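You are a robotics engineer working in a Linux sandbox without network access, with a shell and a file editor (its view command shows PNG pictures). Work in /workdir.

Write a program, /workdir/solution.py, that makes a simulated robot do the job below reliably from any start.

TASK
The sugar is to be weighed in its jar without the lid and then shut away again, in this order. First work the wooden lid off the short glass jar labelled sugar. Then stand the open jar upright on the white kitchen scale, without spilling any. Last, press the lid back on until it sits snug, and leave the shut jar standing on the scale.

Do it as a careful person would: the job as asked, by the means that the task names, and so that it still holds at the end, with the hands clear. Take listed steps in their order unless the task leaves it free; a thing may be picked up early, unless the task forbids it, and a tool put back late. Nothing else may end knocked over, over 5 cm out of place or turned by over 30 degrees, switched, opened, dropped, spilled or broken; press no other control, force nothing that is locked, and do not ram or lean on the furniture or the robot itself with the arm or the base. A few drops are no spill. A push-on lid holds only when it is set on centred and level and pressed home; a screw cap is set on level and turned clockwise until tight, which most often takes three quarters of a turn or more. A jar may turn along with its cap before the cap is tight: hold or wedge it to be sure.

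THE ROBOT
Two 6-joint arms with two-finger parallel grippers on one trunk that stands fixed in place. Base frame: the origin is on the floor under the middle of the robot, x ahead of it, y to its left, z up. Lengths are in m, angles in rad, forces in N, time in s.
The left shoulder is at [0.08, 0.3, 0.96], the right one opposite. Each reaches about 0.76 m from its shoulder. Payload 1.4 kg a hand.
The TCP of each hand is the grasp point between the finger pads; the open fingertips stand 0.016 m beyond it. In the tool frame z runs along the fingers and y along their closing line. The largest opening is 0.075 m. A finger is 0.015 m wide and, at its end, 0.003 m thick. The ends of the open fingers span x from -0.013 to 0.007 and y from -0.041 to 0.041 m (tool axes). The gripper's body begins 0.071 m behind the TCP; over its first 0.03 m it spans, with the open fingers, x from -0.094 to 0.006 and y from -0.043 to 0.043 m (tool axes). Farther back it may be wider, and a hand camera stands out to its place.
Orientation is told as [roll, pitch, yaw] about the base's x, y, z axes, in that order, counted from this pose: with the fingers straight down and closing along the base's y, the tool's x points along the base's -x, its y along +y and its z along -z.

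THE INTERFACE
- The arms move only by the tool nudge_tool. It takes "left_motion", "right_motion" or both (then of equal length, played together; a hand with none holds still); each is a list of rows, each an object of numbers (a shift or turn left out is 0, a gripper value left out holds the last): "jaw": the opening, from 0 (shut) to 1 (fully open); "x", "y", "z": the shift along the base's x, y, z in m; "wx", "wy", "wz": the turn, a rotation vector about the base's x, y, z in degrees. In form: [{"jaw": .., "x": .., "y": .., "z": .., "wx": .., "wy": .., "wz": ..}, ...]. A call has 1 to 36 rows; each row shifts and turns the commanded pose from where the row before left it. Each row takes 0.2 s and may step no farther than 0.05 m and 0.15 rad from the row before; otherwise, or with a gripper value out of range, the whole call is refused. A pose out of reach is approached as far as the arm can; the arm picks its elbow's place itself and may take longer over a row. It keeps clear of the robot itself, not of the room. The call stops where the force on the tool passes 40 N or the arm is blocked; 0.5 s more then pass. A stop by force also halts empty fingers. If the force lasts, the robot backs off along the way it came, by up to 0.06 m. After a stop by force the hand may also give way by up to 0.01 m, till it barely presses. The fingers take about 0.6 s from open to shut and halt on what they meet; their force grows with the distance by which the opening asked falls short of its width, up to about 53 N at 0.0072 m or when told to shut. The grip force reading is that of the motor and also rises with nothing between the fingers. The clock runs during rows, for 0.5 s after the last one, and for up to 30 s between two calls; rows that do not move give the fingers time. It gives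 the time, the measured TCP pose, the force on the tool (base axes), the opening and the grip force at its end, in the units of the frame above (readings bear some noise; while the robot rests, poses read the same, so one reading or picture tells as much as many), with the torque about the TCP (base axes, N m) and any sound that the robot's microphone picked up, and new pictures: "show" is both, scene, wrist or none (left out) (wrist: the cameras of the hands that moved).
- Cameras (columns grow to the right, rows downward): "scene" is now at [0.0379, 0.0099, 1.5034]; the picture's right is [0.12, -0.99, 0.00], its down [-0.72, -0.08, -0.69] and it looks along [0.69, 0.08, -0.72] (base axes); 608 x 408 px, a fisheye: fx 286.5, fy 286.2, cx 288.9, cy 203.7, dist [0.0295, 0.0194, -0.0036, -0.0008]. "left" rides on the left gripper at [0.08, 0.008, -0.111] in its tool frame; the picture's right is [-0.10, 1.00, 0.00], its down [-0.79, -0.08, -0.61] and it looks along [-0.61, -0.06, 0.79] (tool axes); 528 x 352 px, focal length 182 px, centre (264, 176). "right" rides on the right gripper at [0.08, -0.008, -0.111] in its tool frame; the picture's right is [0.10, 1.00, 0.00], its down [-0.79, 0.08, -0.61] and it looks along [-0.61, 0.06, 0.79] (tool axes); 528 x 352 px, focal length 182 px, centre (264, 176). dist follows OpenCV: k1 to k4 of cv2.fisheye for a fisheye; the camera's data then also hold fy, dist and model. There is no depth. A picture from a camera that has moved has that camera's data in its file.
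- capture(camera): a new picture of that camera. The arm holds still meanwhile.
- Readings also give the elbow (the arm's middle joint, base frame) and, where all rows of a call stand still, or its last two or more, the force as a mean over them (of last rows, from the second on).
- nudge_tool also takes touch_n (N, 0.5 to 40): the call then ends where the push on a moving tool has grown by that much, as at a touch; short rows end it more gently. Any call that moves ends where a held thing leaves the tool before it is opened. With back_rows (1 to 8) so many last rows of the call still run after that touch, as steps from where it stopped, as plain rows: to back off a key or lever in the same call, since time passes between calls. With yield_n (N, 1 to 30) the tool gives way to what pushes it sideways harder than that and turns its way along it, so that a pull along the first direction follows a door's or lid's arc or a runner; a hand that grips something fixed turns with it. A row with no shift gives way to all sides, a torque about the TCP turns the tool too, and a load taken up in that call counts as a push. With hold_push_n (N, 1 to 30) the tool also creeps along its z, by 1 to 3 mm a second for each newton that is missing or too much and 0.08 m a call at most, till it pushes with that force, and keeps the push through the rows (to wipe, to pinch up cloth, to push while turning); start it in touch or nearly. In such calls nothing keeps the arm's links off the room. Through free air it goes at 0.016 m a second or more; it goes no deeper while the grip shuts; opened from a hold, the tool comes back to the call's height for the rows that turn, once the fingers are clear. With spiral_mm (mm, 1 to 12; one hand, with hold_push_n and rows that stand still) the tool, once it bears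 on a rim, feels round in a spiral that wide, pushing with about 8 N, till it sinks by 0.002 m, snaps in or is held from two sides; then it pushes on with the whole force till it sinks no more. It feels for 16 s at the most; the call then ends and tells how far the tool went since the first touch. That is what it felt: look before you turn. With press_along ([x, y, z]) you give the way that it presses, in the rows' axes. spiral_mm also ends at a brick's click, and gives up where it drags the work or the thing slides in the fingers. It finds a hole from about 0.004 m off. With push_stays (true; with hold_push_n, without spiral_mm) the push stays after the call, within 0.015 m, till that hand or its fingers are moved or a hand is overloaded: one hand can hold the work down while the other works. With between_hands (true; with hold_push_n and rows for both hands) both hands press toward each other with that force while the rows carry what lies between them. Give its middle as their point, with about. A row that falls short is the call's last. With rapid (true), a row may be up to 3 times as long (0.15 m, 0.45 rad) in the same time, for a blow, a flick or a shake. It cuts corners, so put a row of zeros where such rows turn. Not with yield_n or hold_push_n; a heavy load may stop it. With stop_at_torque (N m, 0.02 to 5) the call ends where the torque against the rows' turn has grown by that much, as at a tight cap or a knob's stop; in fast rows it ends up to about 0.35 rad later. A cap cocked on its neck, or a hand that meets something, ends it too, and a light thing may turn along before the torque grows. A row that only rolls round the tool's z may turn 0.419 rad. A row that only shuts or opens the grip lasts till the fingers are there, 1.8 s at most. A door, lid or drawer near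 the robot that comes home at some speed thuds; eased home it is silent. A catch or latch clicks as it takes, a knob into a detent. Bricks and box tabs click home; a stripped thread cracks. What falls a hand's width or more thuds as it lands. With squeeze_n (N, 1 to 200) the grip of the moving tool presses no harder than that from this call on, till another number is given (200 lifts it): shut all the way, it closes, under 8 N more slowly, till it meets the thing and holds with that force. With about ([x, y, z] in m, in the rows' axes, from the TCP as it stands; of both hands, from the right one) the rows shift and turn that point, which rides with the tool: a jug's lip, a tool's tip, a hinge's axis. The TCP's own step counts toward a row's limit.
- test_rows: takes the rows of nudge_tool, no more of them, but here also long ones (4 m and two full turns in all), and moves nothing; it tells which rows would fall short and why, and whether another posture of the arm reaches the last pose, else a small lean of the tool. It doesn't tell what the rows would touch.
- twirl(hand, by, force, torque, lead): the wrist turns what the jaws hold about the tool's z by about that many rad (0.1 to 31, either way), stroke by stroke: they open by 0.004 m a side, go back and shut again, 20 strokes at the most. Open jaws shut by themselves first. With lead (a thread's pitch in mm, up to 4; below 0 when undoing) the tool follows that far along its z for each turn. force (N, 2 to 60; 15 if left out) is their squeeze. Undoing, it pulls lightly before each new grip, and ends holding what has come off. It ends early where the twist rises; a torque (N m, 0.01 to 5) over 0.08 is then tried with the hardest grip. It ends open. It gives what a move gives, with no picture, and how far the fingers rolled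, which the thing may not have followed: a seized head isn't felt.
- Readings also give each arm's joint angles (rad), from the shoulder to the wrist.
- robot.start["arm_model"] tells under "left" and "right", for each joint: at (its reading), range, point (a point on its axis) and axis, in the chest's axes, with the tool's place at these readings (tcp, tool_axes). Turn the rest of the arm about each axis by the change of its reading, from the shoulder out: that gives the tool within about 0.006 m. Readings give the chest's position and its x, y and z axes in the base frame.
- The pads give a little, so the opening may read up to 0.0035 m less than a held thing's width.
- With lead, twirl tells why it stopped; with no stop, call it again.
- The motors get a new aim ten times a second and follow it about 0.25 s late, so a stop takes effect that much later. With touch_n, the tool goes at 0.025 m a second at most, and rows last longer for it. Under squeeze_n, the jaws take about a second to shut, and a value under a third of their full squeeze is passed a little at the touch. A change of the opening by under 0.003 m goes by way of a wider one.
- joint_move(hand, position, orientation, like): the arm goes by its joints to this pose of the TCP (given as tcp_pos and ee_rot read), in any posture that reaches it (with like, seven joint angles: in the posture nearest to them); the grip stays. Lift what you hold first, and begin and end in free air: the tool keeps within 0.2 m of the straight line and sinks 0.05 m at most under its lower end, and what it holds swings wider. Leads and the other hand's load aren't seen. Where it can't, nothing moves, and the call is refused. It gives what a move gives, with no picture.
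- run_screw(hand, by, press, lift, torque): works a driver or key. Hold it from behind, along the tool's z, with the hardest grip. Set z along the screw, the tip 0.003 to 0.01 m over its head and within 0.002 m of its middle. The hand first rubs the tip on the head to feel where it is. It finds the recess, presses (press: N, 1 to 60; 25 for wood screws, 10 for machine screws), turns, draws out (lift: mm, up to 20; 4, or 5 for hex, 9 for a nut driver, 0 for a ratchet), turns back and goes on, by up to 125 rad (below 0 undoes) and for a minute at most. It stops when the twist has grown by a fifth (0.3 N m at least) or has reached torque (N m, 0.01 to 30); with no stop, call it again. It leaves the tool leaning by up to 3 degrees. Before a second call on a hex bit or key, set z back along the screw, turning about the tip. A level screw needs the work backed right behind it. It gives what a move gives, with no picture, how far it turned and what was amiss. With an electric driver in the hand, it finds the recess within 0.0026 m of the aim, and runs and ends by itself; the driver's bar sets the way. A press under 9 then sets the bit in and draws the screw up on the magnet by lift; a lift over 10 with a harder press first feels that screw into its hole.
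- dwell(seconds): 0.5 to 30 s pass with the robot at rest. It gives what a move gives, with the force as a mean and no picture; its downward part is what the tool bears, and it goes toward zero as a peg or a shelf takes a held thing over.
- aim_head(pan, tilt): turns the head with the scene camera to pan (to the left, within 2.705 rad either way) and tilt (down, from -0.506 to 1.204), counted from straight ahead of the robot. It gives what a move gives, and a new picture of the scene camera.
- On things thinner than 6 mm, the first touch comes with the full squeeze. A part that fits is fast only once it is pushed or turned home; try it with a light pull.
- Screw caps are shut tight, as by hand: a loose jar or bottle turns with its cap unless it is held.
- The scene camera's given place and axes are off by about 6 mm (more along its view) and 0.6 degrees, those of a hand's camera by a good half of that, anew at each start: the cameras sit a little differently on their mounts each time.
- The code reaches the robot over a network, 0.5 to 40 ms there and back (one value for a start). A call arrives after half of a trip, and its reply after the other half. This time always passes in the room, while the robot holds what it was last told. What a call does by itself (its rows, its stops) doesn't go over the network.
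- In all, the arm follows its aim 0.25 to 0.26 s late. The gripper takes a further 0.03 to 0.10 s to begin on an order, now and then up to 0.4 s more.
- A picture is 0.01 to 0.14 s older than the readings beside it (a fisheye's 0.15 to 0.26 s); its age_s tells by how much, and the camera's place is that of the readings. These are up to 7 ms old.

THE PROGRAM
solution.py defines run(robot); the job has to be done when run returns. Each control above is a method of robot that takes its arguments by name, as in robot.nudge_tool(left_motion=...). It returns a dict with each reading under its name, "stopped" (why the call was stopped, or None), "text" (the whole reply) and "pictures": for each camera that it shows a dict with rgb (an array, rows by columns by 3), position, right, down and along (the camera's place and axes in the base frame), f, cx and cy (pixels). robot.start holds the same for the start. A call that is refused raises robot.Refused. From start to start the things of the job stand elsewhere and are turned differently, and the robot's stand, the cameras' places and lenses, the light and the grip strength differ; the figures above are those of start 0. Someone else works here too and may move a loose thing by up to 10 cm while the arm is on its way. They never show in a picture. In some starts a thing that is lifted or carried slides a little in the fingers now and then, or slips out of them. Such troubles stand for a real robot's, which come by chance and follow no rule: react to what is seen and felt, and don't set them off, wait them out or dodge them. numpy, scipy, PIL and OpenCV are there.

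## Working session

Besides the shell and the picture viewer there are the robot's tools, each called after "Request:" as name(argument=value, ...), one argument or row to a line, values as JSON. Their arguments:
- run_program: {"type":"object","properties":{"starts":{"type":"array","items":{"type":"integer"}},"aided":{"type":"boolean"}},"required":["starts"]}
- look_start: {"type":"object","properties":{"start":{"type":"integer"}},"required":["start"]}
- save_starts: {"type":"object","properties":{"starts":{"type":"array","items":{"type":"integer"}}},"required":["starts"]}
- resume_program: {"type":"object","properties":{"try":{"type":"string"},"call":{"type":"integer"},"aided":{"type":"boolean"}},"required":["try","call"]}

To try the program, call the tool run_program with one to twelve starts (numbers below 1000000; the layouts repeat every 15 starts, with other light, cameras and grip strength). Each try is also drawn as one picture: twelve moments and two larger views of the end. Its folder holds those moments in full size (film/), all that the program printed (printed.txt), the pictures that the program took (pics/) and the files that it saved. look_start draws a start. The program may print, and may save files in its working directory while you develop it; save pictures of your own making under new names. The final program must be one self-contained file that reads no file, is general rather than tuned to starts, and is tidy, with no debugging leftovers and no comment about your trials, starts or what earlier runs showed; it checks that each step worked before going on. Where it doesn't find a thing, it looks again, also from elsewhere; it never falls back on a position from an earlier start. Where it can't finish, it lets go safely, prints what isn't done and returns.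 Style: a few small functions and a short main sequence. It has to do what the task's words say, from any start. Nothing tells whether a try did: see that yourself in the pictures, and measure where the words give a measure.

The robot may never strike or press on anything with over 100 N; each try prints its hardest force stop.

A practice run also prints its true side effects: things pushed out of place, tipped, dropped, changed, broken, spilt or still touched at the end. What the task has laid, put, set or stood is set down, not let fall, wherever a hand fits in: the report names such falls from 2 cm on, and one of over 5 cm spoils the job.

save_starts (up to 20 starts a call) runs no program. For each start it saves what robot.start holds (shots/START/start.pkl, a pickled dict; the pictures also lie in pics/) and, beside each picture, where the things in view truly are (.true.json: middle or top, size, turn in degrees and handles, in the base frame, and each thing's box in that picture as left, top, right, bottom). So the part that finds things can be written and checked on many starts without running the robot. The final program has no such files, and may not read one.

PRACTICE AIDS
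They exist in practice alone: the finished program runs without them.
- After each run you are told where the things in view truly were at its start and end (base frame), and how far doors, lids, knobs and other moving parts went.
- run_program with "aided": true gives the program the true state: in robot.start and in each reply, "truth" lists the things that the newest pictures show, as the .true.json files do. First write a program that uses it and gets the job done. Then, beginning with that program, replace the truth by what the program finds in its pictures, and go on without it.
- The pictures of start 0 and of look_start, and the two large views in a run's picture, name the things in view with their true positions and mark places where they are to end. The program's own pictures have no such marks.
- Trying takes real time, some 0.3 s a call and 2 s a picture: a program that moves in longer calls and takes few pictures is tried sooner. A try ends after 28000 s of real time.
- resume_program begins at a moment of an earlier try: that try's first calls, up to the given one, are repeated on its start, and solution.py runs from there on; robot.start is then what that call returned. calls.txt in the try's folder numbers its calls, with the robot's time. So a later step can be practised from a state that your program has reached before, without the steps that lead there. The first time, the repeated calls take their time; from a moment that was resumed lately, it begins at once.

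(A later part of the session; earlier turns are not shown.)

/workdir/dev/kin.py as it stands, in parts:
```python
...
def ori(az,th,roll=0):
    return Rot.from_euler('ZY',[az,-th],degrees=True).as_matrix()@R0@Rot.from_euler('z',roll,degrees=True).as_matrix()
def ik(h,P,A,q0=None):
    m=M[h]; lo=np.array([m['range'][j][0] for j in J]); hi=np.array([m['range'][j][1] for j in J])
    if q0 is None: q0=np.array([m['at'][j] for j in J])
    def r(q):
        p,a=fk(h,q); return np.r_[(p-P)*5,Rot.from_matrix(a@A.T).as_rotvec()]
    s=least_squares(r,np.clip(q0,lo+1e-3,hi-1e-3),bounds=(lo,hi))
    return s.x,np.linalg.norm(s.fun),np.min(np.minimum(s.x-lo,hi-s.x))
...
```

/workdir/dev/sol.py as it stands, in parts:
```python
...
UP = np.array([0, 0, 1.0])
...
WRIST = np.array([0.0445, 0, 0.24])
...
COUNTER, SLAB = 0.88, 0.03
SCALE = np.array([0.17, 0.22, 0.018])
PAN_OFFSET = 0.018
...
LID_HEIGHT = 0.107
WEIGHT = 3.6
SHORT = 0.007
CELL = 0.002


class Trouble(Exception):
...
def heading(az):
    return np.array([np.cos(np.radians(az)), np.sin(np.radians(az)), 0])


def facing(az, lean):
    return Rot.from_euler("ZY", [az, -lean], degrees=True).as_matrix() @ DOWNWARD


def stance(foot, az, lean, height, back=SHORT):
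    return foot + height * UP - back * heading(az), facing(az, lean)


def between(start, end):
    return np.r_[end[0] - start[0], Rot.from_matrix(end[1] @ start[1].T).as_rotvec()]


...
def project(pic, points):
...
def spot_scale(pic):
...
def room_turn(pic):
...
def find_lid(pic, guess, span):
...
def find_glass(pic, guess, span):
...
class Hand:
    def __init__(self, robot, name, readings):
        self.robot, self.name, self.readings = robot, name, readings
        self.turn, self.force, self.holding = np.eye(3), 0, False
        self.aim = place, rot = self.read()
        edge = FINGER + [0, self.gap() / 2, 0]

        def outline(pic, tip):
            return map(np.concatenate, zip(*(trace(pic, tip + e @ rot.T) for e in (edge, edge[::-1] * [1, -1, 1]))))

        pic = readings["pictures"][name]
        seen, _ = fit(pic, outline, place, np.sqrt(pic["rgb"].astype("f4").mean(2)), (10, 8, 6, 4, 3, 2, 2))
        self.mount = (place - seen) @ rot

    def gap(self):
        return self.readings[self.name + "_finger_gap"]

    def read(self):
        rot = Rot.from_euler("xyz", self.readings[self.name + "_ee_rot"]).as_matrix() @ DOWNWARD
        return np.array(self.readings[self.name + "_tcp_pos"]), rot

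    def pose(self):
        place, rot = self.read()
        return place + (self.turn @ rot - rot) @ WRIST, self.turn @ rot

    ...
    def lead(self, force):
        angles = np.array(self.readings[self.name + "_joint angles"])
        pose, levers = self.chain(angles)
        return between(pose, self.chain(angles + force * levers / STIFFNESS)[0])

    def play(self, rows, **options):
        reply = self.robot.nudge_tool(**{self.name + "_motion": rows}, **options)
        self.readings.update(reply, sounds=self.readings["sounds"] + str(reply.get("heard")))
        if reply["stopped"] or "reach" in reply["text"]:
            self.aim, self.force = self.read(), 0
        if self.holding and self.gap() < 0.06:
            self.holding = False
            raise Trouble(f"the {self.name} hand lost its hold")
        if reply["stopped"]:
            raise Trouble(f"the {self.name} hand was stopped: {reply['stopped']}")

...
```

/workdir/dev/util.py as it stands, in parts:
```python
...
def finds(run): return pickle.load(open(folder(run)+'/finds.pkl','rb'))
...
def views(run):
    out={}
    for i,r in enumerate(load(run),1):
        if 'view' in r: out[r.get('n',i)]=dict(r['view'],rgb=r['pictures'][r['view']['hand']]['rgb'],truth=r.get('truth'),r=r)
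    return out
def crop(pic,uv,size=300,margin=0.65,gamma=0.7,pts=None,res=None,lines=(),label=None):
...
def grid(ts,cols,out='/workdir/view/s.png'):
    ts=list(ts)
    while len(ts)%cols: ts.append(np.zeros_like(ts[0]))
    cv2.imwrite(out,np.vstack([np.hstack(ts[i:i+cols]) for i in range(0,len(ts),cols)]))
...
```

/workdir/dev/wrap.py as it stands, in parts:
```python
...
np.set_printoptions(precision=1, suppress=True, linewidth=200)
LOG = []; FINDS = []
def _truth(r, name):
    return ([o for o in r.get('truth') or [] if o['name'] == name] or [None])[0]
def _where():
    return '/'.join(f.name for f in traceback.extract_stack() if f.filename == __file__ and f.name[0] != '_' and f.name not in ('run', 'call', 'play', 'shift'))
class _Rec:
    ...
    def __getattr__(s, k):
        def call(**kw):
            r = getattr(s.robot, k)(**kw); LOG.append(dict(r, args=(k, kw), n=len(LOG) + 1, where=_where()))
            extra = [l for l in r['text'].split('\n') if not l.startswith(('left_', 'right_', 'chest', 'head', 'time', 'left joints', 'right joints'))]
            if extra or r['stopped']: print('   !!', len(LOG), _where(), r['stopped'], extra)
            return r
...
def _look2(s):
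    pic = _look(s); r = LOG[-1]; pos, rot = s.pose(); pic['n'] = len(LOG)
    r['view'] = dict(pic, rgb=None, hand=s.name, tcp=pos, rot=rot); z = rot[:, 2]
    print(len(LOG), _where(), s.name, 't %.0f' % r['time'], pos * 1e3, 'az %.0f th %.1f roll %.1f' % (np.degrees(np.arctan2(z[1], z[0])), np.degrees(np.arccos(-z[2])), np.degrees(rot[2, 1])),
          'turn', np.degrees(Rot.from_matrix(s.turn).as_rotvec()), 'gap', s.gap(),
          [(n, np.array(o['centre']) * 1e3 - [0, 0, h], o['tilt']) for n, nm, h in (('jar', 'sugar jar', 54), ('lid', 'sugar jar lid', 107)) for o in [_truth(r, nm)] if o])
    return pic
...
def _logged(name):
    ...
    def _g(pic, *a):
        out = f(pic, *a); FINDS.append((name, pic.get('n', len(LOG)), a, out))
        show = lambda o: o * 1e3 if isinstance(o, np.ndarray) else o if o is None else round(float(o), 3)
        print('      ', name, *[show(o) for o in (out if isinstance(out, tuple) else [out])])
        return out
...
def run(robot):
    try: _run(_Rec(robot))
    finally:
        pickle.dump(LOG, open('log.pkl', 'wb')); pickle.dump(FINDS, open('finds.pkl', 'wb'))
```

Request:
resume_program(
  try="014_start1",
  call=180,
  aided=true,
)

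```text
start 1: the program ran to its end; ended at 192 s after 8 calls; force stops 0; side effects: jar sugar/cap is still touched; picture: runs/019_start1/film.png
truly, at the start (base frame, m): sugar jar middle [0.672, 0.193, 0.934], turned 143.0 degrees; kitchen scale pan top [0.68, -0.112, 0.898], turned 0.0 degrees; sugar jar lid middle [0.672, 0.193, 0.987], turned 143.0 degrees; kitchen scale middle [0.68, -0.13, 0.889], turned 0.0 degrees; cutlery drawer middle [0.798, 0.335, 0.743], slid to 0.0 (shut 0.0, open 0.4)
truly, at the end (base frame, m): sugar jar middle [0.665, -0.111, 0.952], turned 126.0 degrees; sugar jar lid middle [0.665, -0.111, 1.005], turned 79.0 degrees; kitchen scale middle [0.68, -0.13, 0.889], turned 0.0 degrees; slice of bread middle [0.934, -0.3, 0.893]; side plate middle [0.935, -0.3, 0.89], turned -90.0 degrees
truly, parts that move: cutlery drawer slides from 0 (shut) to 400 (open) mm: 0 at the start, 0 to 0 on the way, 0 at the end
start 0 right [ 674.9 -111.7 1005.3] th 77.7 roll -1.8 F [3.8 1.4 2.9] T [0.05, 0.05, -0.05] 0.0678
push 7 1 right [ 675.5 -110.7 1005.1] th 77.9 roll -1.6 F [5.6 0.2 1.6] T [0.12, 0.0, 0.04] 0.0678
176.9
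2  right t 178 [ 675.6 -105.5 1013. ] az 35 th 80.0 roll -0.5 turn [ 2.1 -1.1  0.7] gap 0.0678 [('jar', array([ 669., -108.,  898.]), 0), ('lid', array([ 668., -110.,  908.]), 2)]
push 8 3 right [ 673.2 -111.2  996.2] th 76.7 roll -1.2 F [ 1.2 -0.4  2.4] T [0.01, -0.04, -0.03] 0.0678
181.7
4  right t 182 [ 673.3 -105.4 1004.3] az 35 th 78.7 roll -0.1 turn [ 2.1 -1.   0.7] gap 0.0678 [('jar', array([ 665., -111.,  898.]), 0), ('lid', array([ 666., -111.,  899.]), 1)]
push 10 5 right [ 673.5 -111.5  996.2] th 76.8 roll -1.2 F [-0.6  1.   2.1] T [0.01, 0.07, 0.03] 0.0678
186.3
6  right t 187 [ 673.3 -105.  1004.3] az 35 th 78.8 roll -0.1 turn [ 2.1 -1.   0.7] gap 0.0678 [('jar', array([ 665., -111.,  898.]), 0), ('lid', array([ 666., -111.,  899.]), 1)]
   !! 7  None ['heard: snap']
push 12 7 right [ 672.5 -111.7  995.2] th 76.4 roll -1.1 F [0.9 0.4 0.6] T [-0.05, 0.09, 0.04] 0.0678
191.0
8  right t 192 [ 672.6 -105.9 1003.3] az 35 th 78.5 roll -0.0 turn [ 2.  -1.   0.7] gap 0.0678 [('jar', array([ 665., -111.,  898.]), 0), ('lid', array([ 665., -111.,  898.]), 0)]
```

```bash
cd /workdir/dev; python - <<'E'
s=open('sol.py').read()
head=s[:s.index('    def play(self, rows')]
head=head.replace('self.turn, self.force, self.holding = np.eye(3), 0, False','self.turn, self.force, self.held = np.eye(3), 0, 0')
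tail='''    def play(self, motions, **options):
        rows = [m if isinstance(m, dict) else dict(zip(ROW, np.r_[m[:3], np.degrees(m[3:])])) for m in motions]
        reply = self.robot.nudge_tool(**{self.name + "_motion": rows}, **options)
        self.readings.update(reply, sounds=self.readings["sounds"] + str(reply.get("heard")))
        if reply["stopped"] or "out of reach" in reply["text"]:
            self.aim, self.force = self.read(), 0
            raise Trouble(f"the {self.name} hand fell short: {reply['stopped'] or 'out of reach'}")
        if self.gap() < self.held - 0.002:
            raise Trouble(f"the {self.name} hand lost its hold")

    def shift(self, motion, step=0.02):
        count = int(min(35, 1 + max(np.linalg.norm(motion[:3]) / step, np.linalg.norm(motion[3:]) / 0.12)))
        self.play([motion / count] * count)

    def go(self, place, rot, force=None, step=0.02, mend=False):
        rot, force = self.turn.T @ rot, self.force if force is None else force
        aim = place - (self.turn @ rot - rot) @ WRIST, rot
        motion = between(self.read() if mend else self.aim, aim) + self.lead(force) - self.lead(self.force)
        self.aim, self.force = aim, force
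        self.shift(motion, step)

    def reach(self, place, rot, within=0.001, tries=8, **options):
        self.go(place, rot, **options)
        for _ in range(tries):
            miss = between(self.read(), self.aim)
            if np.linalg.norm(miss * [1, 1, 0.5, 0.05, 0.05, 0.05]) < within:
                break
            self.shift(miss)

    def bear(self, force):
        motion, self.force = self.lead(force) - self.lead(self.force), force
        self.shift(motion, 0.01)

    def press(self, force):
        self.play(np.diff([self.lead(-force * f) for f in np.r_[0:1:9j, 1, 1:0:8j]], axis=0))

    def grip(self):
        self.play([{"jaw": 0}, {}, {}])
        if not 0.064 < self.gap() < 0.0735:
            raise Trouble(f"the {self.name} hand found nothing to grip")
        self.held = self.gap()

    def release(self):
        self.held = 0
        self.bear(0)
        self.play([{"jaw": 1}, {}, {}])

    def back_off(self):
        self.release()
        place, rot = self.pose()
        self.go(place - 0.07 * rot[:, 2] * [1, 1, 0] + 0.01 * UP, rot)

    def look(self):
        self.play([{}], show="wrist")
        pic, (place, rot) = self.readings["pictures"][self.name], self.read()
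        self.turn = room_turn(pic)
        position = self.pose()[0] + self.turn @ (pic["position"] - place + rot @ self.mount)
        return dict(pic, position=position, **{k: self.turn @ pic[k] for k in ("right", "down", "along")})

    def rest(self):
        self.go(np.array([0.36, 0.36 if self.name == "left" else -0.36, 1.07]), facing(0, 25), step=0.035)


def survey(robot, spot, what):
    for pan, tilt in ((0, 0.85), (0.35, 0.7), (-0.35, 1.0)):
        found = spot(robot.aim_head(pan=pan, tilt=tilt)["pictures"]["scene"])
        if found is not None:
            return found
    raise Trouble(f"{what} is not to be seen")


def close_in(hand, find, foot, az, lean, height, span=0.045):
    for back, rise in ((0.065, 0.012), (0.03, 0), (SHORT, 0)):
        foot, score, share = find(hand.look(), foot, span)
        if score < 0.3 or share < 0.45:
            raise Trouble("the jar is not where it was")
        hand.reach(*stance(foot, az, lean, height + rise, back), within=0.001 + rise / 4)
        span = 0.02 if rise else 0.01
    hand.look()
    hand.grip()
    return foot


def carry(left, find, lean, stops):
    """Take the gripped jar through stops, each a place for its foot and a bearing, and let go at the last."""
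    for start, end in zip(stops, stops[1:]):
        for *foot, az in np.linspace(start, end, 2 + int(np.linalg.norm((end - start)[:3]) / 0.02))[1:]:
            place, rot = stance(np.array(foot), az, lean, GRIP_HEIGHT)
            left.go(place, rot, force=WEIGHT, step=0.01, mend=True)
            if left.pose()[0][2] > place[2] + 0.018:
                raise Trouble("the jar slipped")
        if end is not stops[-1]:
            left.reach(place, rot, within=0.003, tries=3)
            find(left.look(), np.array(foot), 0.015)
    left.release()
    left.reach(place + 0.002 * UP, rot, within=0.002)


def lay_out(robot, left):
    seen, _ = survey(robot, spot_scale, "the scale")
    edge = survey(robot, spot_edge, "the counter's edge")
    left.go(seen + [-0.18, 0.1, 0.22], facing(-20, 38), step=0.035)
    middle, along = spot_scale(left.look())
    bench = np.array([edge + middle[0] - seen[0] + 0.05, middle[1] + SCALE[1] / 2 + 0.06, COUNTER])
    return middle - seen, bench, middle + PAN_OFFSET * along


def fetch(robot, left, bias, bench):
    left.rest()
    foot = survey(robot, spot_jar, "the jar") + bias
    az = np.degrees(np.arctan2(foot[1] - 0.3, foot[0] - 0.06))
    left.go(*stance(foot, az, 68, 0.18, 0.12), step=0.035)
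    x, y, z = close_in(left, find_lid, foot, az, 68, GRIP_HEIGHT)
    carry(left, find_lid, 68, list(np.array([[x, y, z, az], [x, y, z + 0.012, az], [x, max(y, bench[1]), z + 0.012, az],
                                             [*bench[:2], z + 0.012, -40], [*bench[:2], z - 0.002, -40]])))
    return find_lid(left.look(), np.r_[bench[:2], z], 0.015)[0]


def open_jar(left, right, bench):
    for lean, height in ((80, 0.05), (90, 0.035), (90, 0.022)):
        left.reach(*stance(bench, -40, lean, height), within=0.0015, step=0.01)
    left.grip()
    left.bear(-3)
    left.readings["sounds"] = ""
    right.go(*stance(bench, 70, 78, 0.18, 0.12), step=0.035)
    foot = close_in(right, find_lid, bench, 70, 78, LID_HEIGHT + 0.002)
    place, rot = stance(foot, 70, 78, LID_HEIGHT + 0.002)
    for rock in range(14):
        if "pop" in left.readings["sounds"]:
            break
        right.go(place, rot @ Rot.from_euler("z", rock / 2 * (-1) ** rock, degrees=True).as_matrix(), force=2 + rock / 4)
    else:
        raise Trouble("the lid does not come off")
    right.go(*stance(foot, 70, 78, LID_HEIGHT + 0.04), force=0, step=0.01)
    find_lid(right.look(), foot + 0.038 * UP, 0.015)
    right.go(*stance(foot + [-0.01, -0.12, 0], 50, 78, LID_HEIGHT + 0.04))
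    right.go(*stance(foot + [0.05, -0.33, 0], 10, 78, LID_HEIGHT + 0.04))
    left.release()
    return foot - bench


def weigh(robot, left, foot, pan):
    left.go(*stance(foot, -40, 90, 0.03, 0.065))
    left.go(*stance(foot, -40, 80, GRIP_HEIGHT + 0.012, 0.065))
    spot_scale(robot.aim_head(pan=0, tilt=0.85)["pictures"]["scene"])
    x, y, z = close_in(left, find_glass, foot, -40, 80, GRIP_HEIGHT, 0.02)
    place = np.r_[(pan - 0.012 * heading(-28))[:2], z + SCALE[2]]
    carry(left, find_glass, 80, list(np.array([[x, y, z, -40], [x, y, place[2] + 0.012, -40],
                                               [*place + 0.012 * UP, -28], [*place - 0.002 * UP, -28]])))
    left.go(*stance(place, -28, 80, 0.07, 0.07))
    left.go(*stance(place, -50, 78, 0.15, 0.1))
    return find_glass(left.look(), place, 0.02)[0]


def shut_jar(left, right, place, foot):
    right.go(*stance(foot, 35, 78, LID_HEIGHT + 0.045, 0.07))
    foot = find_glass(right.look(), foot, 0.03)[0]
    right.readings["sounds"] = ""
    for attempt in range(4):
        right.reach(*stance(foot, 35, 78, LID_HEIGHT + 0.027), within=0.002)
        for _ in range(3):
            pic, side = right.look(), left.look()
            foot, place = find_glass(pic, foot, 0.01)[0], find_glass(side, place, 0.01)[0]
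            lid = find_lid(pic, right.pose()[0] + SHORT * heading(35) - LID_HEIGHT * UP, 0.01)[0]
            other = find_lid(side, place + lid - foot, 0.008)[0]
            across = np.array([np.cross(UP, foot - pic["position"]), np.cross(UP, place - side["position"]), UP])
            miss = np.linalg.solve(across, (across * [foot - lid, place - other, foot - lid]).sum(1))
            seat = right.pose()[0] + miss
            if np.linalg.norm(miss[:2]) < 0.001:
                break
            right.reach(seat + 0.025 * UP, facing(35, 78))
        for height in (0.014, 0.007, 0):
            right.reach(seat + height * UP, facing(35, 78), tries=2, step=0.004)
        right.look()
        for force in (8, 11, 14, 17):
            right.press(force)
            if "snap" in right.readings["sounds"]:
                right.look()
                right.back_off()
                find_lid(right.look(), foot, 0.02)
                left.look()
                return
    raise Trouble("the lid does not go on")


def run(robot):
    readings = dict(robot.start, sounds="")
    left, right = Hand(robot, "left", readings), Hand(robot, "right", readings)
    try:
        left.rest()
        right.rest()
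        bias, bench, pan = lay_out(robot, left)
        for attempt in range(4):
            try:
                bench = fetch(robot, left, bias, bench)
                break
            except Trouble as trouble:
                print("Again:", trouble)
                left.back_off()
        offset = open_jar(left, right, bench)
        place = weigh(robot, left, bench, pan)
        shut_jar(left, right, place, place + offset)
        print("Done.")
    except Trouble as trouble:
        print("Not finished:", trouble)
        left.held = right.held = 0
        robot.aim_head(pan=0, tilt=0.85)
        left.look()
        right.look()
'''
head=head.replace('SHORT = 0.007\n','SHORT = 0.007\nGRIP_HEIGHT = 0.065\nROW = ("x", "y", "z", "wx", "wy", "wz")\n')
open('sol.py','w').write(head+tail)
w=open('wrap.py').read()
w=w.replace("LOG = []; FINDS = []","LOG = []; FINDS = []\n_out = open('debug.txt', 'w'); _print = print\ndef _dbg(*a): _print(*a, file=_out, flush=True)\ndef print(*a): _dbg(len(LOG), *a); _print(len(LOG), *a)")
w=w.replace("print('   !!'","_dbg('   !!'").replace("    print(len(LOG), _where()","    _dbg(len(LOG), _where()").replace("print('      ', name","_dbg('      ', name")
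w=w.replace("pickle.dump(LOG,","pickle.dump(robot.start, open('start.pkl', 'wb')); pickle.dump(LOG,")
w=w.replace("'left joints', 'right joints'","'stops so far'")
w=w.replace("if not l.startswith((","if 'joints allow' not in l and not l.startswith((")
open('wrap.py','w').write(w)
E
cat sol.py wrap.py > ../solution.py; python -c "
import ast;ast.parse(open('/workdir/solution.py').read())"
```

```text
(no output)
```

Request:
run_program(
  starts=[0,1,2,3,5,6,8,13],
  aided=true,
)

```text
start 0: the program ran to its end; ended at 12 s after 8 calls; force stops 0; side effects: none; picture: runs/020_start0/film.png
truly, at the start (base frame, m): sugar jar middle [0.513, -0.002, 0.934], turned 5.0 degrees; kitchen scale pan top [0.58, -0.162, 0.898], turned 0.0 degrees; kitchen scale middle [0.58, -0.18, 0.889], turned 0.0 degrees; cutlery drawer middle [0.698, 0.285, 0.743], slid to 0.0 (shut 0.0, open 0.4); sugar jar lid middle [0.513, -0.002, 0.987], turned 5.0 degrees; left food cupboard door middle [0.513, -0.214, 0.475], turned to 0.0 degrees (shut 0.0, open 95.0); slice of bread middle [0.834, -0.35, 0.893]; side plate middle [0.835, -0.35, 0.89], turned -90.0 degrees; teaspoon middle [0.805, 0.405, 0.887], turned -18.0 degrees
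truly, at the end (base frame, m): sugar jar middle [0.513, -0.002, 0.934], turned 5.0 degrees; kitchen scale pan top [0.58, -0.162, 0.898], turned 0.0 degrees; sugar jar lid middle [0.513, -0.002, 0.987], turned 5.0 degrees; kitchen scale middle [0.58, -0.18, 0.889], turned 0.0 degrees
truly, parts that move: cutlery drawer slides from 0 (shut) to 400 (open) mm: 0 at the start, 0 to 0 on the way, 0 at the end; left food cupboard door turns from 0 (shut) to 95 (open) degrees: 0 at the start, 0 to 0 on the way, 0 at the end
5 Not finished: the left hand fell short: out of reach

start 1: the program ran to its end; ended at 12 s after 8 calls; force stops 0; side effects: none; picture: runs/020_start1/film.png
truly, at the start (base frame, m): sugar jar middle [0.672, 0.193, 0.934], turned 143.0 degrees; kitchen scale pan top [0.68, -0.112, 0.898], turned 0.0 degrees; sugar jar lid middle [0.672, 0.193, 0.987], turned 143.0 degrees; kitchen scale middle [0.68, -0.13, 0.889], turned 0.0 degrees; cutlery drawer middle [0.798, 0.335, 0.743], slid to 0.0 (shut 0.0, open 0.4)
truly, at the end (base frame, m): sugar jar middle [0.672, 0.193, 0.934], turned 143.0 degrees; kitchen scale pan top [0.68, -0.112, 0.898], turned 0.0 degrees; sugar jar lid middle [0.672, 0.193, 0.987], turned 143.0 degrees; kitchen scale middle [0.68, -0.13, 0.889], turned 0.0 degrees
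truly, parts that move: cutlery drawer slides from 0 (shut) to 400 (open) mm: 0 at the start, 0 to 0 on the way, 0 at the end
5 Not finished: the left hand fell short: out of reach

start 2: the program ran to its end; ended at 13 s after 8 calls; force stops 0; side effects: none; picture: runs/020_start2/film.png
truly, at the start (base frame, m): sugar jar middle [0.67, 0.072, 0.934], turned -42.0 degrees; kitchen scale pan top [0.63, -0.112, 0.898], turned 0.0 degrees; kitchen scale middle [0.63, -0.13, 0.889], turned 0.0 degrees; sugar jar lid middle [0.67, 0.072, 0.987], turned -42.0 degrees; cutlery drawer middle [0.748, 0.335, 0.743], slid to 0.0 (shut 0.0, open 0.4)
truly, at the end (base frame, m): sugar jar middle [0.67, 0.072, 0.934], turned -42.0 degrees; kitchen scale pan top [0.63, -0.112, 0.898], turned 0.0 degrees; sugar jar lid middle [0.67, 0.072, 0.987], turned -42.0 degrees; kitchen scale middle [0.63, -0.13, 0.889], turned 0.0 degrees
truly, parts that move: cutlery drawer slides from 0 (shut) to 400 (open) mm: 0 at the start, 0 to 0 on the way, 0 at the end
5 Not finished: the left hand fell short: out of reach

start 3: the program ran to its end; ended at 12 s after 8 calls; force stops 0; side effects: none; picture: runs/020_start3/film.png
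truly, at the start (base frame, m): sugar jar middle [0.584, 0.248, 0.934], turned 156.0 degrees; kitchen scale pan top [0.63, -0.062, 0.898], turned 0.0 degrees; sugar jar lid middle [0.584, 0.248, 0.987], turned 156.0 degrees; kitchen scale tare button middle [0.685, -0.166, 0.899], slid to -0.0 (shut 0.0, open 0.002); kitchen scale middle [0.63, -0.08, 0.889], turned 0.0 degrees; cutlery drawer middle [0.748, 0.385, 0.743], slid to 0.0 (shut 0.0, open 0.4)
truly, at the end (base frame, m): sugar jar middle [0.584, 0.248, 0.934], turned 156.0 degrees; kitchen scale pan top [0.63, -0.062, 0.898], turned 0.0 degrees; sugar jar lid middle [0.584, 0.248, 0.987], turned 156.0 degrees; kitchen scale middle [0.63, -0.08, 0.889], turned 0.0 degrees
truly, parts that move: kitchen scale tare button slides from 0 (shut) to 2 (open) mm: -0 at the start, -0 to -0 on the way, -0 at the end; cutlery drawer slides from 0 (shut) to 400 (open) mm: 0 at the start, 0 to 0 on the way, 0 at the end
5 Not finished: the left hand fell short: out of reach

start 5: the program ran to its end; ended at 12 s after 8 calls; force stops 0; side effects: none; picture: runs/020_start5/film.png
truly, at the start (base frame, m): sugar jar middle [0.619, 0.2, 0.934], turned 13.0 degrees; kitchen scale pan top [0.63, -0.112, 0.898], turned 0.0 degrees; sugar jar lid middle [0.619, 0.2, 0.987], turned 13.0 degrees; kitchen scale middle [0.63, -0.13, 0.889], turned 0.0 degrees; kitchen scale tare button middle [0.685, -0.216, 0.899], slid to -0.0 (shut 0.0, open 0.002); cutlery drawer middle [0.748, 0.335, 0.743], slid to 0.0 (shut 0.0, open 0.4)
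truly, at the end (base frame, m): sugar jar middle [0.619, 0.2, 0.934], turned 13.0 degrees; kitchen scale pan top [0.63, -0.112, 0.898], turned 0.0 degrees; sugar jar lid middle [0.619, 0.2, 0.987], turned 13.0 degrees; kitchen scale middle [0.63, -0.13, 0.889], turned 0.0 degrees
truly, parts that move: kitchen scale tare button slides from 0 (shut) to 2 (open) mm: -0 at the start, -0 to -0 on the way, -0 at the end; cutlery drawer slides from 0 (shut) to 400 (open) mm: 0 at the start, 0 to 0 on the way, 0 at the end
5 Not finished: the left hand fell short: out of reach

start 6: the program ran to its end; ended at 291 s after 266 calls; force stops 0; side effects: none; picture: runs/020_start6/film.png
truly, at the start (base frame, m): sugar jar middle [0.687, 0.116, 0.934], turned -26.0 degrees; kitchen scale pan top [0.58, -0.112, 0.898], turned 0.0 degrees; kitchen scale middle [0.58, -0.13, 0.889], turned 0.0 degrees; cutlery drawer middle [0.698, 0.335, 0.743], slid to 0.0 (shut 0.0, open 0.4); sugar jar lid middle [0.687, 0.116, 0.987], turned -26.0 degrees; slice of bread middle [0.834, -0.3, 0.893]; side plate middle [0.835, -0.3, 0.89], turned -90.0 degrees; left food cupboard door middle [0.513, -0.164, 0.475], turned to 0.0 degrees (shut 0.0, open 95.0); egg middle [0.791, -0.513, 0.908], turned 162.0 degrees
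truly, at the end (base frame, m): sugar jar middle [0.581, -0.09, 0.952], turned -36.0 degrees; kitchen scale pan top [0.58, -0.112, 0.898], turned 0.0 degrees; sugar jar lid middle [0.581, -0.09, 1.005], turned -82.0 degrees; kitchen scale middle [0.58, -0.13, 0.889], turned 0.0 degrees; kitchen scale tare button middle [0.635, -0.216, 0.899], slid to -0.0 (shut 0.0, open 0.002); slice of bread middle [0.834, -0.3, 0.893]; side plate middle [0.835, -0.3, 0.89], turned -90.0 degrees
truly, parts that move: cutlery drawer slides from 0 (shut) to 400 (open) mm: 0 at the start, 0 to 0 on the way, 0 at the end; left food cupboard door turns from 0 (shut) to 95 (open) degrees: 0 at the start, 0 to 0 on the way, 0 at the end; kettle switch turns from 0 (shut) to 14 (open) degrees: 0 at the start, 0 to 0 on the way, 0 at the end; kitchen scale tare button slides from 0 (shut) to 2 (open) mm: -0 at the start, -0 to -0 on the way, -0 at the end; kettle lid turns from 0 (shut) to 82 (open) degrees: -0 at the start, -0 to -0 on the way, -0 at the end
266 Done.

start 8: the program ran to its end; ended at 160 s after 145 calls; force stops 0; side effects: none; picture: runs/020_start8/film.png
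truly, at the start (base frame, m): sugar jar middle [0.641, 0.111, 0.934], turned 35.0 degrees; kitchen scale pan top [0.58, -0.062, 0.898], turned 0.0 degrees; kitchen scale tare button middle [0.635, -0.166, 0.899], slid to -0.0 (shut 0.0, open 0.002); kitchen scale middle [0.58, -0.08, 0.889], turned 0.0 degrees; sugar jar lid middle [0.641, 0.111, 0.987], turned 35.0 degrees; cutlery drawer middle [0.698, 0.385, 0.743], slid to 0.0 (shut 0.0, open 0.4); egg middle [0.791, -0.463, 0.908], turned 162.0 degrees; slice of bread middle [0.834, -0.25, 0.893]; side plate middle [0.835, -0.25, 0.89], turned -90.0 degrees; cereal bowl middle [0.81, -0.46, 0.914], turned -90.0 degrees
truly, at the end (base frame, m): sugar jar middle [0.566, -0.053, 0.952], turned 19.0 degrees; kitchen scale pan top [0.58, -0.062, 0.898], turned 0.0 degrees; sugar jar lid middle [0.566, -0.053, 1.005], turned -26.0 degrees; kitchen scale middle [0.58, -0.08, 0.889], turned 0.0 degrees; kitchen scale tare button middle [0.635, -0.166, 0.899], slid to -0.0 (shut 0.0, open 0.002); slice of bread middle [0.834, -0.25, 0.893]; side plate middle [0.835, -0.25, 0.89], turned -90.0 degrees
truly, parts that move: kitchen scale tare button slides from 0 (shut) to 2 (open) mm: -0 at the start, -0 to -0 on the way, -0 at the end; cutlery drawer slides from 0 (shut) to 400 (open) mm: 0 at the start, 0 to 0 on the way, 0 at the end; kettle switch turns from 0 (shut) to 14 (open) degrees: 0 at the start, 0 to 0 on the way, 0 at the end
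145 Done.

start 13: the program ran to its end; ended at 12 s after 8 calls; force stops 0; side effects: none; picture: runs/020_start13/film.png
truly, at the start (base frame, m): sugar jar middle [0.682, 0.036, 0.934], turned -1.0 degrees; kitchen scale pan top [0.68, -0.112, 0.898], turned 0.0 degrees; kitchen scale middle [0.68, -0.13, 0.889], turned 0.0 degrees; kitchen scale tare button middle [0.735, -0.216, 0.899], slid to -0.0 (shut 0.0, open 0.002); sugar jar lid middle [0.682, 0.036, 0.987], turned -1.0 degrees; cutlery drawer middle [0.798, 0.335, 0.743], slid to 0.0 (shut 0.0, open 0.4)
truly, at the end (base frame, m): sugar jar middle [0.682, 0.036, 0.934], turned -1.0 degrees; kitchen scale pan top [0.68, -0.112, 0.898], turned 0.0 degrees; sugar jar lid middle [0.682, 0.036, 0.987], turned -1.0 degrees; kitchen scale middle [0.68, -0.13, 0.889], turned 0.0 degrees
truly, parts that move: kitchen scale tare button slides from 0 (shut) to 2 (open) mm: -0 at the start, -0 to -0 on the way, -0 at the end; cutlery drawer slides from 0 (shut) to 400 (open) mm: 0 at the start, 0 to 0 on the way, 0 at the end
5 Not finished: the left hand fell short: out of reach
```

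```bash
cd /workdir/dev; grep -h "out of reach" ../runs/020_start{0,1}/debug.txt | cut -c1-250; python - <<'E'
import kin,numpy as np
for d,az,th in (((-0.18,0.1,0.22),-20,38),((-0.17,0.1,0.21),-20,40),((-0.17,0.1,0.19),-25,44),((-0.16,0.11,0.18),-25,45),((-0.2,0.12,0.17),-25,45),((-0.18,0.11,0.16),-25,48)):
    print(d,az,th,[ (lambda r:'%.2f'%r[2] if r[1]<1e-3 else '--')(kin.ik('left',np.array([x,y,0.898])+d,kin.ori(az,th))) for x in (0.56,0.63,0.705) for y in (-0.2,-0.13,-0.06)])
E
cut -c1-210 ../runs/020_start8/debug.txt
```

```text
   !! 5 lay_out/go None ['left hand out of reach, approached as far as the arm can: row 13 (row 13: joint 4 at its end (1 is at the shoulder); short by 0.033 m and 0.035 rad)']
5 Not finished: the left hand fell short: out of reach
   !! 5 lay_out/go None ["left hand out of reach, approached as far as the arm can: row 10 (row 10: the arm can't take that pose from this posture; short by 0.011 m and 0.017 rad)"]
5 Not finished: the left hand fell short: out of reach
(-0.18, 0.1, 0.22) -20 38 ['--', '0.15', '0.33', '--', '--', '0.22', '--', '--', '--']
(-0.17, 0.1, 0.21) -20 40 ['--', '0.30', '0.44', '--', '--', '0.36', '--', '--', '--']
(-0.17, 0.1, 0.19) -25 44 ['0.40', '0.59', '0.67', '--', '0.50', '0.64', '--', '--', '0.43']
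(-0.16, 0.11, 0.18) -25 45 ['0.53', '0.68', '0.75', '--', '0.61', '0.72', '--', '--', '0.55']
(-0.2, 0.12, 0.17) -25 45 ['0.63', '0.74', '0.78', '0.57', '0.73', '0.79', '--', '0.60', '0.72']
(-0.18, 0.11, 0.16) -25 48 ['0.75', '0.86', '0.91', '0.68', '0.84', '0.91', '--', '0.71', '0.83']
       spot_scale [590. -82. 898.] [  -0. 1000.   -0.]
       spot_edge 0.494
6 lay_out left t 10 [ 425.4   20.2 1129.3] az -18 th 42.1 roll 2.0 turn [ 0.7 -4.4 -0.4] gap 0.0748 [('jar', array([641., 111., 880.]), 0), ('lid', array([641., 111., 880.]), 0)]
       spot_scale [597. -70. 898.] [  -0. 1000.   -0.]
       spot_jar [658. 112. 880.]
10 fetch/close_in left t 17 [ 547.7  164.  1062. ] az -15 th 67.6 roll 0.4 turn [ 1.6 -3.7  0.9] gap 0.0748 [('jar', array([641., 111., 880.]), 0), ('lid', array([641., 111., 880.]), 0)]
       find_lid [662.1 117.2 877.3] 0.879 0.88
12 fetch/close_in left t 20 [598.7 135.8 959. ] az -16 th 68.2 roll -0.2 turn [ 1.5 -3.6  1.1] gap 0.0748 [('jar', array([641., 111., 880.]), 0), ('lid', array([641., 111., 880.]), 0)]
       find_lid [665.  117.9 879.2] 0.9 0.976
15 fetch/close_in left t 22 [636.2 125.8 945.8] az -16 th 68.1 roll 0.0 turn [ 1.5 -3.6  1.1] gap 0.0748 [('jar', array([641., 111., 880.]), 0), ('lid', array([641., 111., 880.]), 0)]
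       find_lid [665.4 120.3 879.7] 0.904 1.0
18 fetch/close_in left t 25 [659.5 121.5 945.7] az -16 th 68.2 roll 0.1 turn [ 1.6 -3.8  0.9] gap 0.0748 [('jar', array([642., 110., 880.]), 0), ('lid', array([642., 110., 880.]), 0)]
24 fetch/carry left t 31 [657.1 122.5 954.5] az -16 th 67.0 roll -0.0 turn [ 1.8 -3.1  0.7] gap 0.0699 [('jar', array([641., 111., 890.]), 1), ('lid', array([641., 111., 890.]), 1)]
       find_lid [663.5 119.9 889.1] 0.638 0.734
27 fetch/carry left t 34 [658.4 123.3 956.3] az -16 th 67.5 roll 0.2 turn [ 1.8 -3.2  0.9] gap 0.0699 [('jar', array([641., 112., 891.]), 0), ('lid', array([642., 112., 891.]), 0)]
       find_lid [664.4 120.7 891.2] 0.635 0.726
35 fetch/carry left t 41 [549.7 104.6 962. ] az -40 th 69.3 roll -0.0 turn [ 1.5 -4.   1.1] gap 0.0699 [('jar', array([532.,  94., 897.]), 1), ('lid', array([532.,  95., 897.]), 1)]
       find_lid [554.2 100.3 898. ] 0.607 0.758
45 fetch left t 50 [546.4 104.  944.8] az -40 th 68.1 roll -0.1 turn [ 1.2 -4.3  1.2] gap 0.0751 [('jar', array([523.,  97., 880.]), 0), ('lid', array([523.,  97., 880.]), 0)]
       find_lid [544.1 102.1 879.6] 0.596 0.71
53 open_jar/close_in right t 60 [ 506.4  -15.8 1056.4] az 69 th 76.7 roll -3.3 turn [-2.1 -3.3  0.2] gap 0.0749 [('jar', array([524.,  99., 880.]), 0), ('lid', array([524.,  99., 880.]), 0)]
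       find_lid [537.7 125.8 875.3] 0.916 0.859
55 open_jar/close_in right t 63 [511.9  63.1 998.7] az 71 th 77.8 roll -0.5 turn [-2.3 -3.4  0.7] gap 0.0749 [('jar', array([524.,  99., 880.]), 0), ('lid', array([524.,  99., 880.]), 0)]
       find_lid [526.  100.4 879.7] 0.802 0.922
58 open_jar/close_in right t 65 [515.5  72.6 989.2] az 70 th 78.2 roll -0.1 turn [-2.4 -3.5  0.7] gap 0.0749 [('jar', array([524.,  99., 880.]), 0), ('lid', array([524.,  99., 880.]), 0)]
       find_lid [526.2 100.8 880.3] 0.815 0.898
68 open_jar/close_in right t 73 [523.8  93.8 987. ] az 70 th 77.7 roll 0.3 turn [-2.3 -3.2  0.6] gap 0.0749 [('jar', array([524.,  99., 880.]), 0), ('lid', array([524.,  99., 880.]), 0)]
   !! 72 open_jar/go None ['heard: pop']
74 open_jar right t 78 [ 521.    91.2 1017. ] az 70 th 76.7 roll 1.5 turn [-2.4 -3.1  0.6] gap 0.0695 [('jar', array([524.,  99., 880.]), 0), ('lid', array([520.,  97., 910.]), 2)]
       find_lid [521.6  96.8 911.6] 0.839 0.69
       spot_scale [591. -82. 898.] [  -0. 1000.   -0.]
82 weigh/close_in left t 90 [494.4 148.5 947.3] az -40 th 79.7 roll -0.7 turn [ 1.1 -4.8  1.8] gap 0.075 [('jar', array([524.,  99., 880.]), 0), ('lid', array([ 559., -226.,  910.]), 3)]
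       find_glass [547.2 101.5 884.4] 0.608 0.847
85 weigh/close_in left t 92 [496.9 142.2 960.5] az -40 th 79.4 roll -0.4 turn [ 1.  -4.2  1.8] gap 0.075 [('jar', array([524.,  99., 880.]), 0), ('lid', array([ 559., -226.,  910.]), 3)]
       find_glass [544.2 102.5 880.6] 0.593 0.833
88 weigh/close_in left t 94 [521.3 121.5 947.3] az -40 th 80.3 roll 0.2 turn [ 0.9 -4.5  1.8] gap 0.075 [('jar', array([524.,  99., 880.]), 0), ('lid', array([ 559., -226.,  910.]), 3)]
       find_glass [544.5 103.3 882.1] 0.47 0.805
91 weigh/close_in left t 97 [539.8 107.2 948.4] az -40 th 80.3 roll 0.4 turn [ 1.  -4.9  1.6] gap 0.075 [('jar', array([524.,  99., 880.]), 0), ('lid', array([ 559., -226.,  910.]), 3)]
96 weigh/carry left t 103 [538.5 107.6 973.6] az -40 th 78.9 roll -0.7 turn [ 1.1 -3.7  1.7] gap 0.0694 [('jar', array([523.,  99., 907.]), 1), ('lid', array([ 559., -226.,  911.]), 3)]
       find_glass [541.  103.7 905.9] 0.42 0.602
106 weigh/carry left t 113 [581.1 -43.8 977.6] az -28 th 80.1 roll -0.0 turn [ 0.8 -3.6  1.4] gap 0.0694 [('jar', array([565., -53., 910.]), 0), ('lid', array([ 559., -226.,  911.]), 3)]
       find_glass [588.1 -49.3 915.1] 0.464 0.766
113 weigh left t 121 [ 521.9   25.8 1033.7] az -50 th 76.8 roll -0.1 turn [ 0.5 -4.1  1.2] gap 0.0749 [('jar', array([565., -53., 898.]), 0), ('lid', array([ 560., -226.,  911.]), 3)]
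       find_glass [585.6 -48.6 892.6] 0.526 0.599
115 shut_jar right t 124 [ 506.4  -95.8 1031.7] az 34 th 74.9 roll 0.7 turn [-3.7 -1.8  0.4] gap 0.0695 [('jar', array([565., -53., 898.]), 0), ('lid', array([504., -91., 926.]), 3)]
       find_glass [569.5 -55.8 900.9] 0.675 0.585
118 shut_jar right t 127 [ 563.2  -59.  1034.2] az 35 th 77.8 roll 0.1 turn [-3.7 -1.9  0.5] gap 0.0695 [('jar', array([565., -53., 898.]), 0), ('lid', array([561., -55., 928.]), 0)]
119 shut_jar left t 128 [ 522.3   26.4 1034.5] az -50 th 76.8 roll -0.2 turn [ 0.5 -3.9  1.3] gap 0.0749 [('jar', array([565., -53., 898.]), 0), ('lid', array([561., -55., 928.]), 0)]
       find_glass [568.1 -56.2 898. ] 0.636 0.775
       find_glass [587.  -49.4 893.5] 0.534 0.588
       find_lid [568.7 -53.9 930.4] 0.905 0.726
       find_lid [587.  -55.3 927.8] 0.735 0.64
124 shut_jar right t 132 [ 567.3  -57.2 1027.4] az 35 th 78.2 roll 0.0 turn [-3.7 -1.8  0.5] gap 0.0695 [('jar', array([565., -53., 898.]), 0), ('lid', array([565., -52., 922.]), 1)]
125 shut_jar left t 133 [ 523.1   26.8 1035.5] az -50 th 76.9 roll 0.0 turn [ 0.5 -4.1  1.4] gap 0.0749 [('jar', array([565., -53., 898.]), 0), ('lid', array([565., -52., 922.]), 1)]
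       find_glass [573.3 -54.5 900.4] 0.619 0.71
       find_glass [587.8 -48.8 894.5] 0.539 0.588
       find_lid [572.7 -51.7 923.3] 0.865 0.726
       find_lid [590.6 -50.9 921.4] 0.747 0.645
130 shut_jar right t 137 [ 568.3  -59.  1028.6] az 35 th 77.9 roll 0.1 turn [-3.7 -1.8  0.7] gap 0.0695 [('jar', array([565., -53., 898.]), 0), ('lid', array([566., -53., 923.]), 1)]
131 shut_jar left t 138 [ 523.1   26.2 1036.2] az -50 th 77.0 roll 0.1 turn [ 0.5 -4.2  1.3] gap 0.0749 [('jar', array([565., -53., 898.]), 0), ('lid', array([566., -53., 923.]), 1)]
       find_glass [568.1 -58.  899.4] 0.62 0.717
       find_glass [586.6 -47.9 893.6] 0.536 0.57
       find_lid [573.2 -54.1 924.5] 0.881 0.742
       find_lid [592.3 -54.1 922.8] 0.753 0.627
136 shut_jar right t 143 [ 567.4  -58.6 1004.8] az 35 th 78.2 roll -0.2 turn [-3.8 -1.8  0.7] gap 0.0695 [('jar', array([565., -54., 898.]), 0), ('lid', array([566., -54., 900.]), 1)]
   !! 139 shut_jar/press None ['heard: snap']
140 shut_jar right t 155 [ 567.8  -58.9 1003.3] az 35 th 78.3 roll -0.2 turn [-3.7 -1.8  0.6] gap 0.0695 [('jar', array([566., -53., 898.]), 0), ('lid', array([566., -53., 898.]), 0)]
144 shut_jar right t 160 [ 514.6  -97.6 1006.8] az 35 th 77.4 roll -0.0 turn [-3.7 -1.8  0.6] gap 0.0747 [('jar', array([566., -53., 898.]), 0), ('lid', array([566., -53., 898.]), 0)]
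       find_lid [574.3 -53.8 898.5] 0.979 0.976
145 shut_jar left t 160 [ 524.7   26.7 1039.7] az -49 th 77.7 roll 0.7 turn [ 0.5 -4.9  1.4] gap 0.0749 [('jar', array([566., -53., 898.]), 0), ('lid', array([566., -53., 898.]), 0)]
145 Done.
```

```bash
cd /workdir/dev; grep -E "!!|Again|Done" ../runs/020_start6/debug.txt | cut -c1-200; cat > show.py <<'E'
from util import *
import sys
def tiles(run,sel,size=300):
    V=views(run); ts=[]
    for name,n,a,out in finds(run):
        if name.startswith('find') and sel(name,n,V[n]):
            v=V[n]; P,_=(lid_outline if name=='find_lid' else glass_outline)(v,out[0]); uv=project(v,P)
            ts.append(crop(v,uv,size,pts=uv[::2],label='%s %d %s %.2f %.2f'%(run[-2:],n,v['hand'][0],*out[1:3])))
    return ts
if __name__=='__main__':
    ts=[]
    for run in sys.argv[1].split(','):
        ns=eval(sys.argv[2]); ts+=tiles(run,lambda name,n,v:n in ns,int(sys.argv[3]))
    grid(ts,int(sys.argv[4]))
E
python show.py 020_start8 "(118,119,124,125,130,131)" 440 4
```

```text
   !! 73 open_jar/go None ['heard: pop']
   !! 260 shut_jar/press None ['heard: snap']
266 Done.
```

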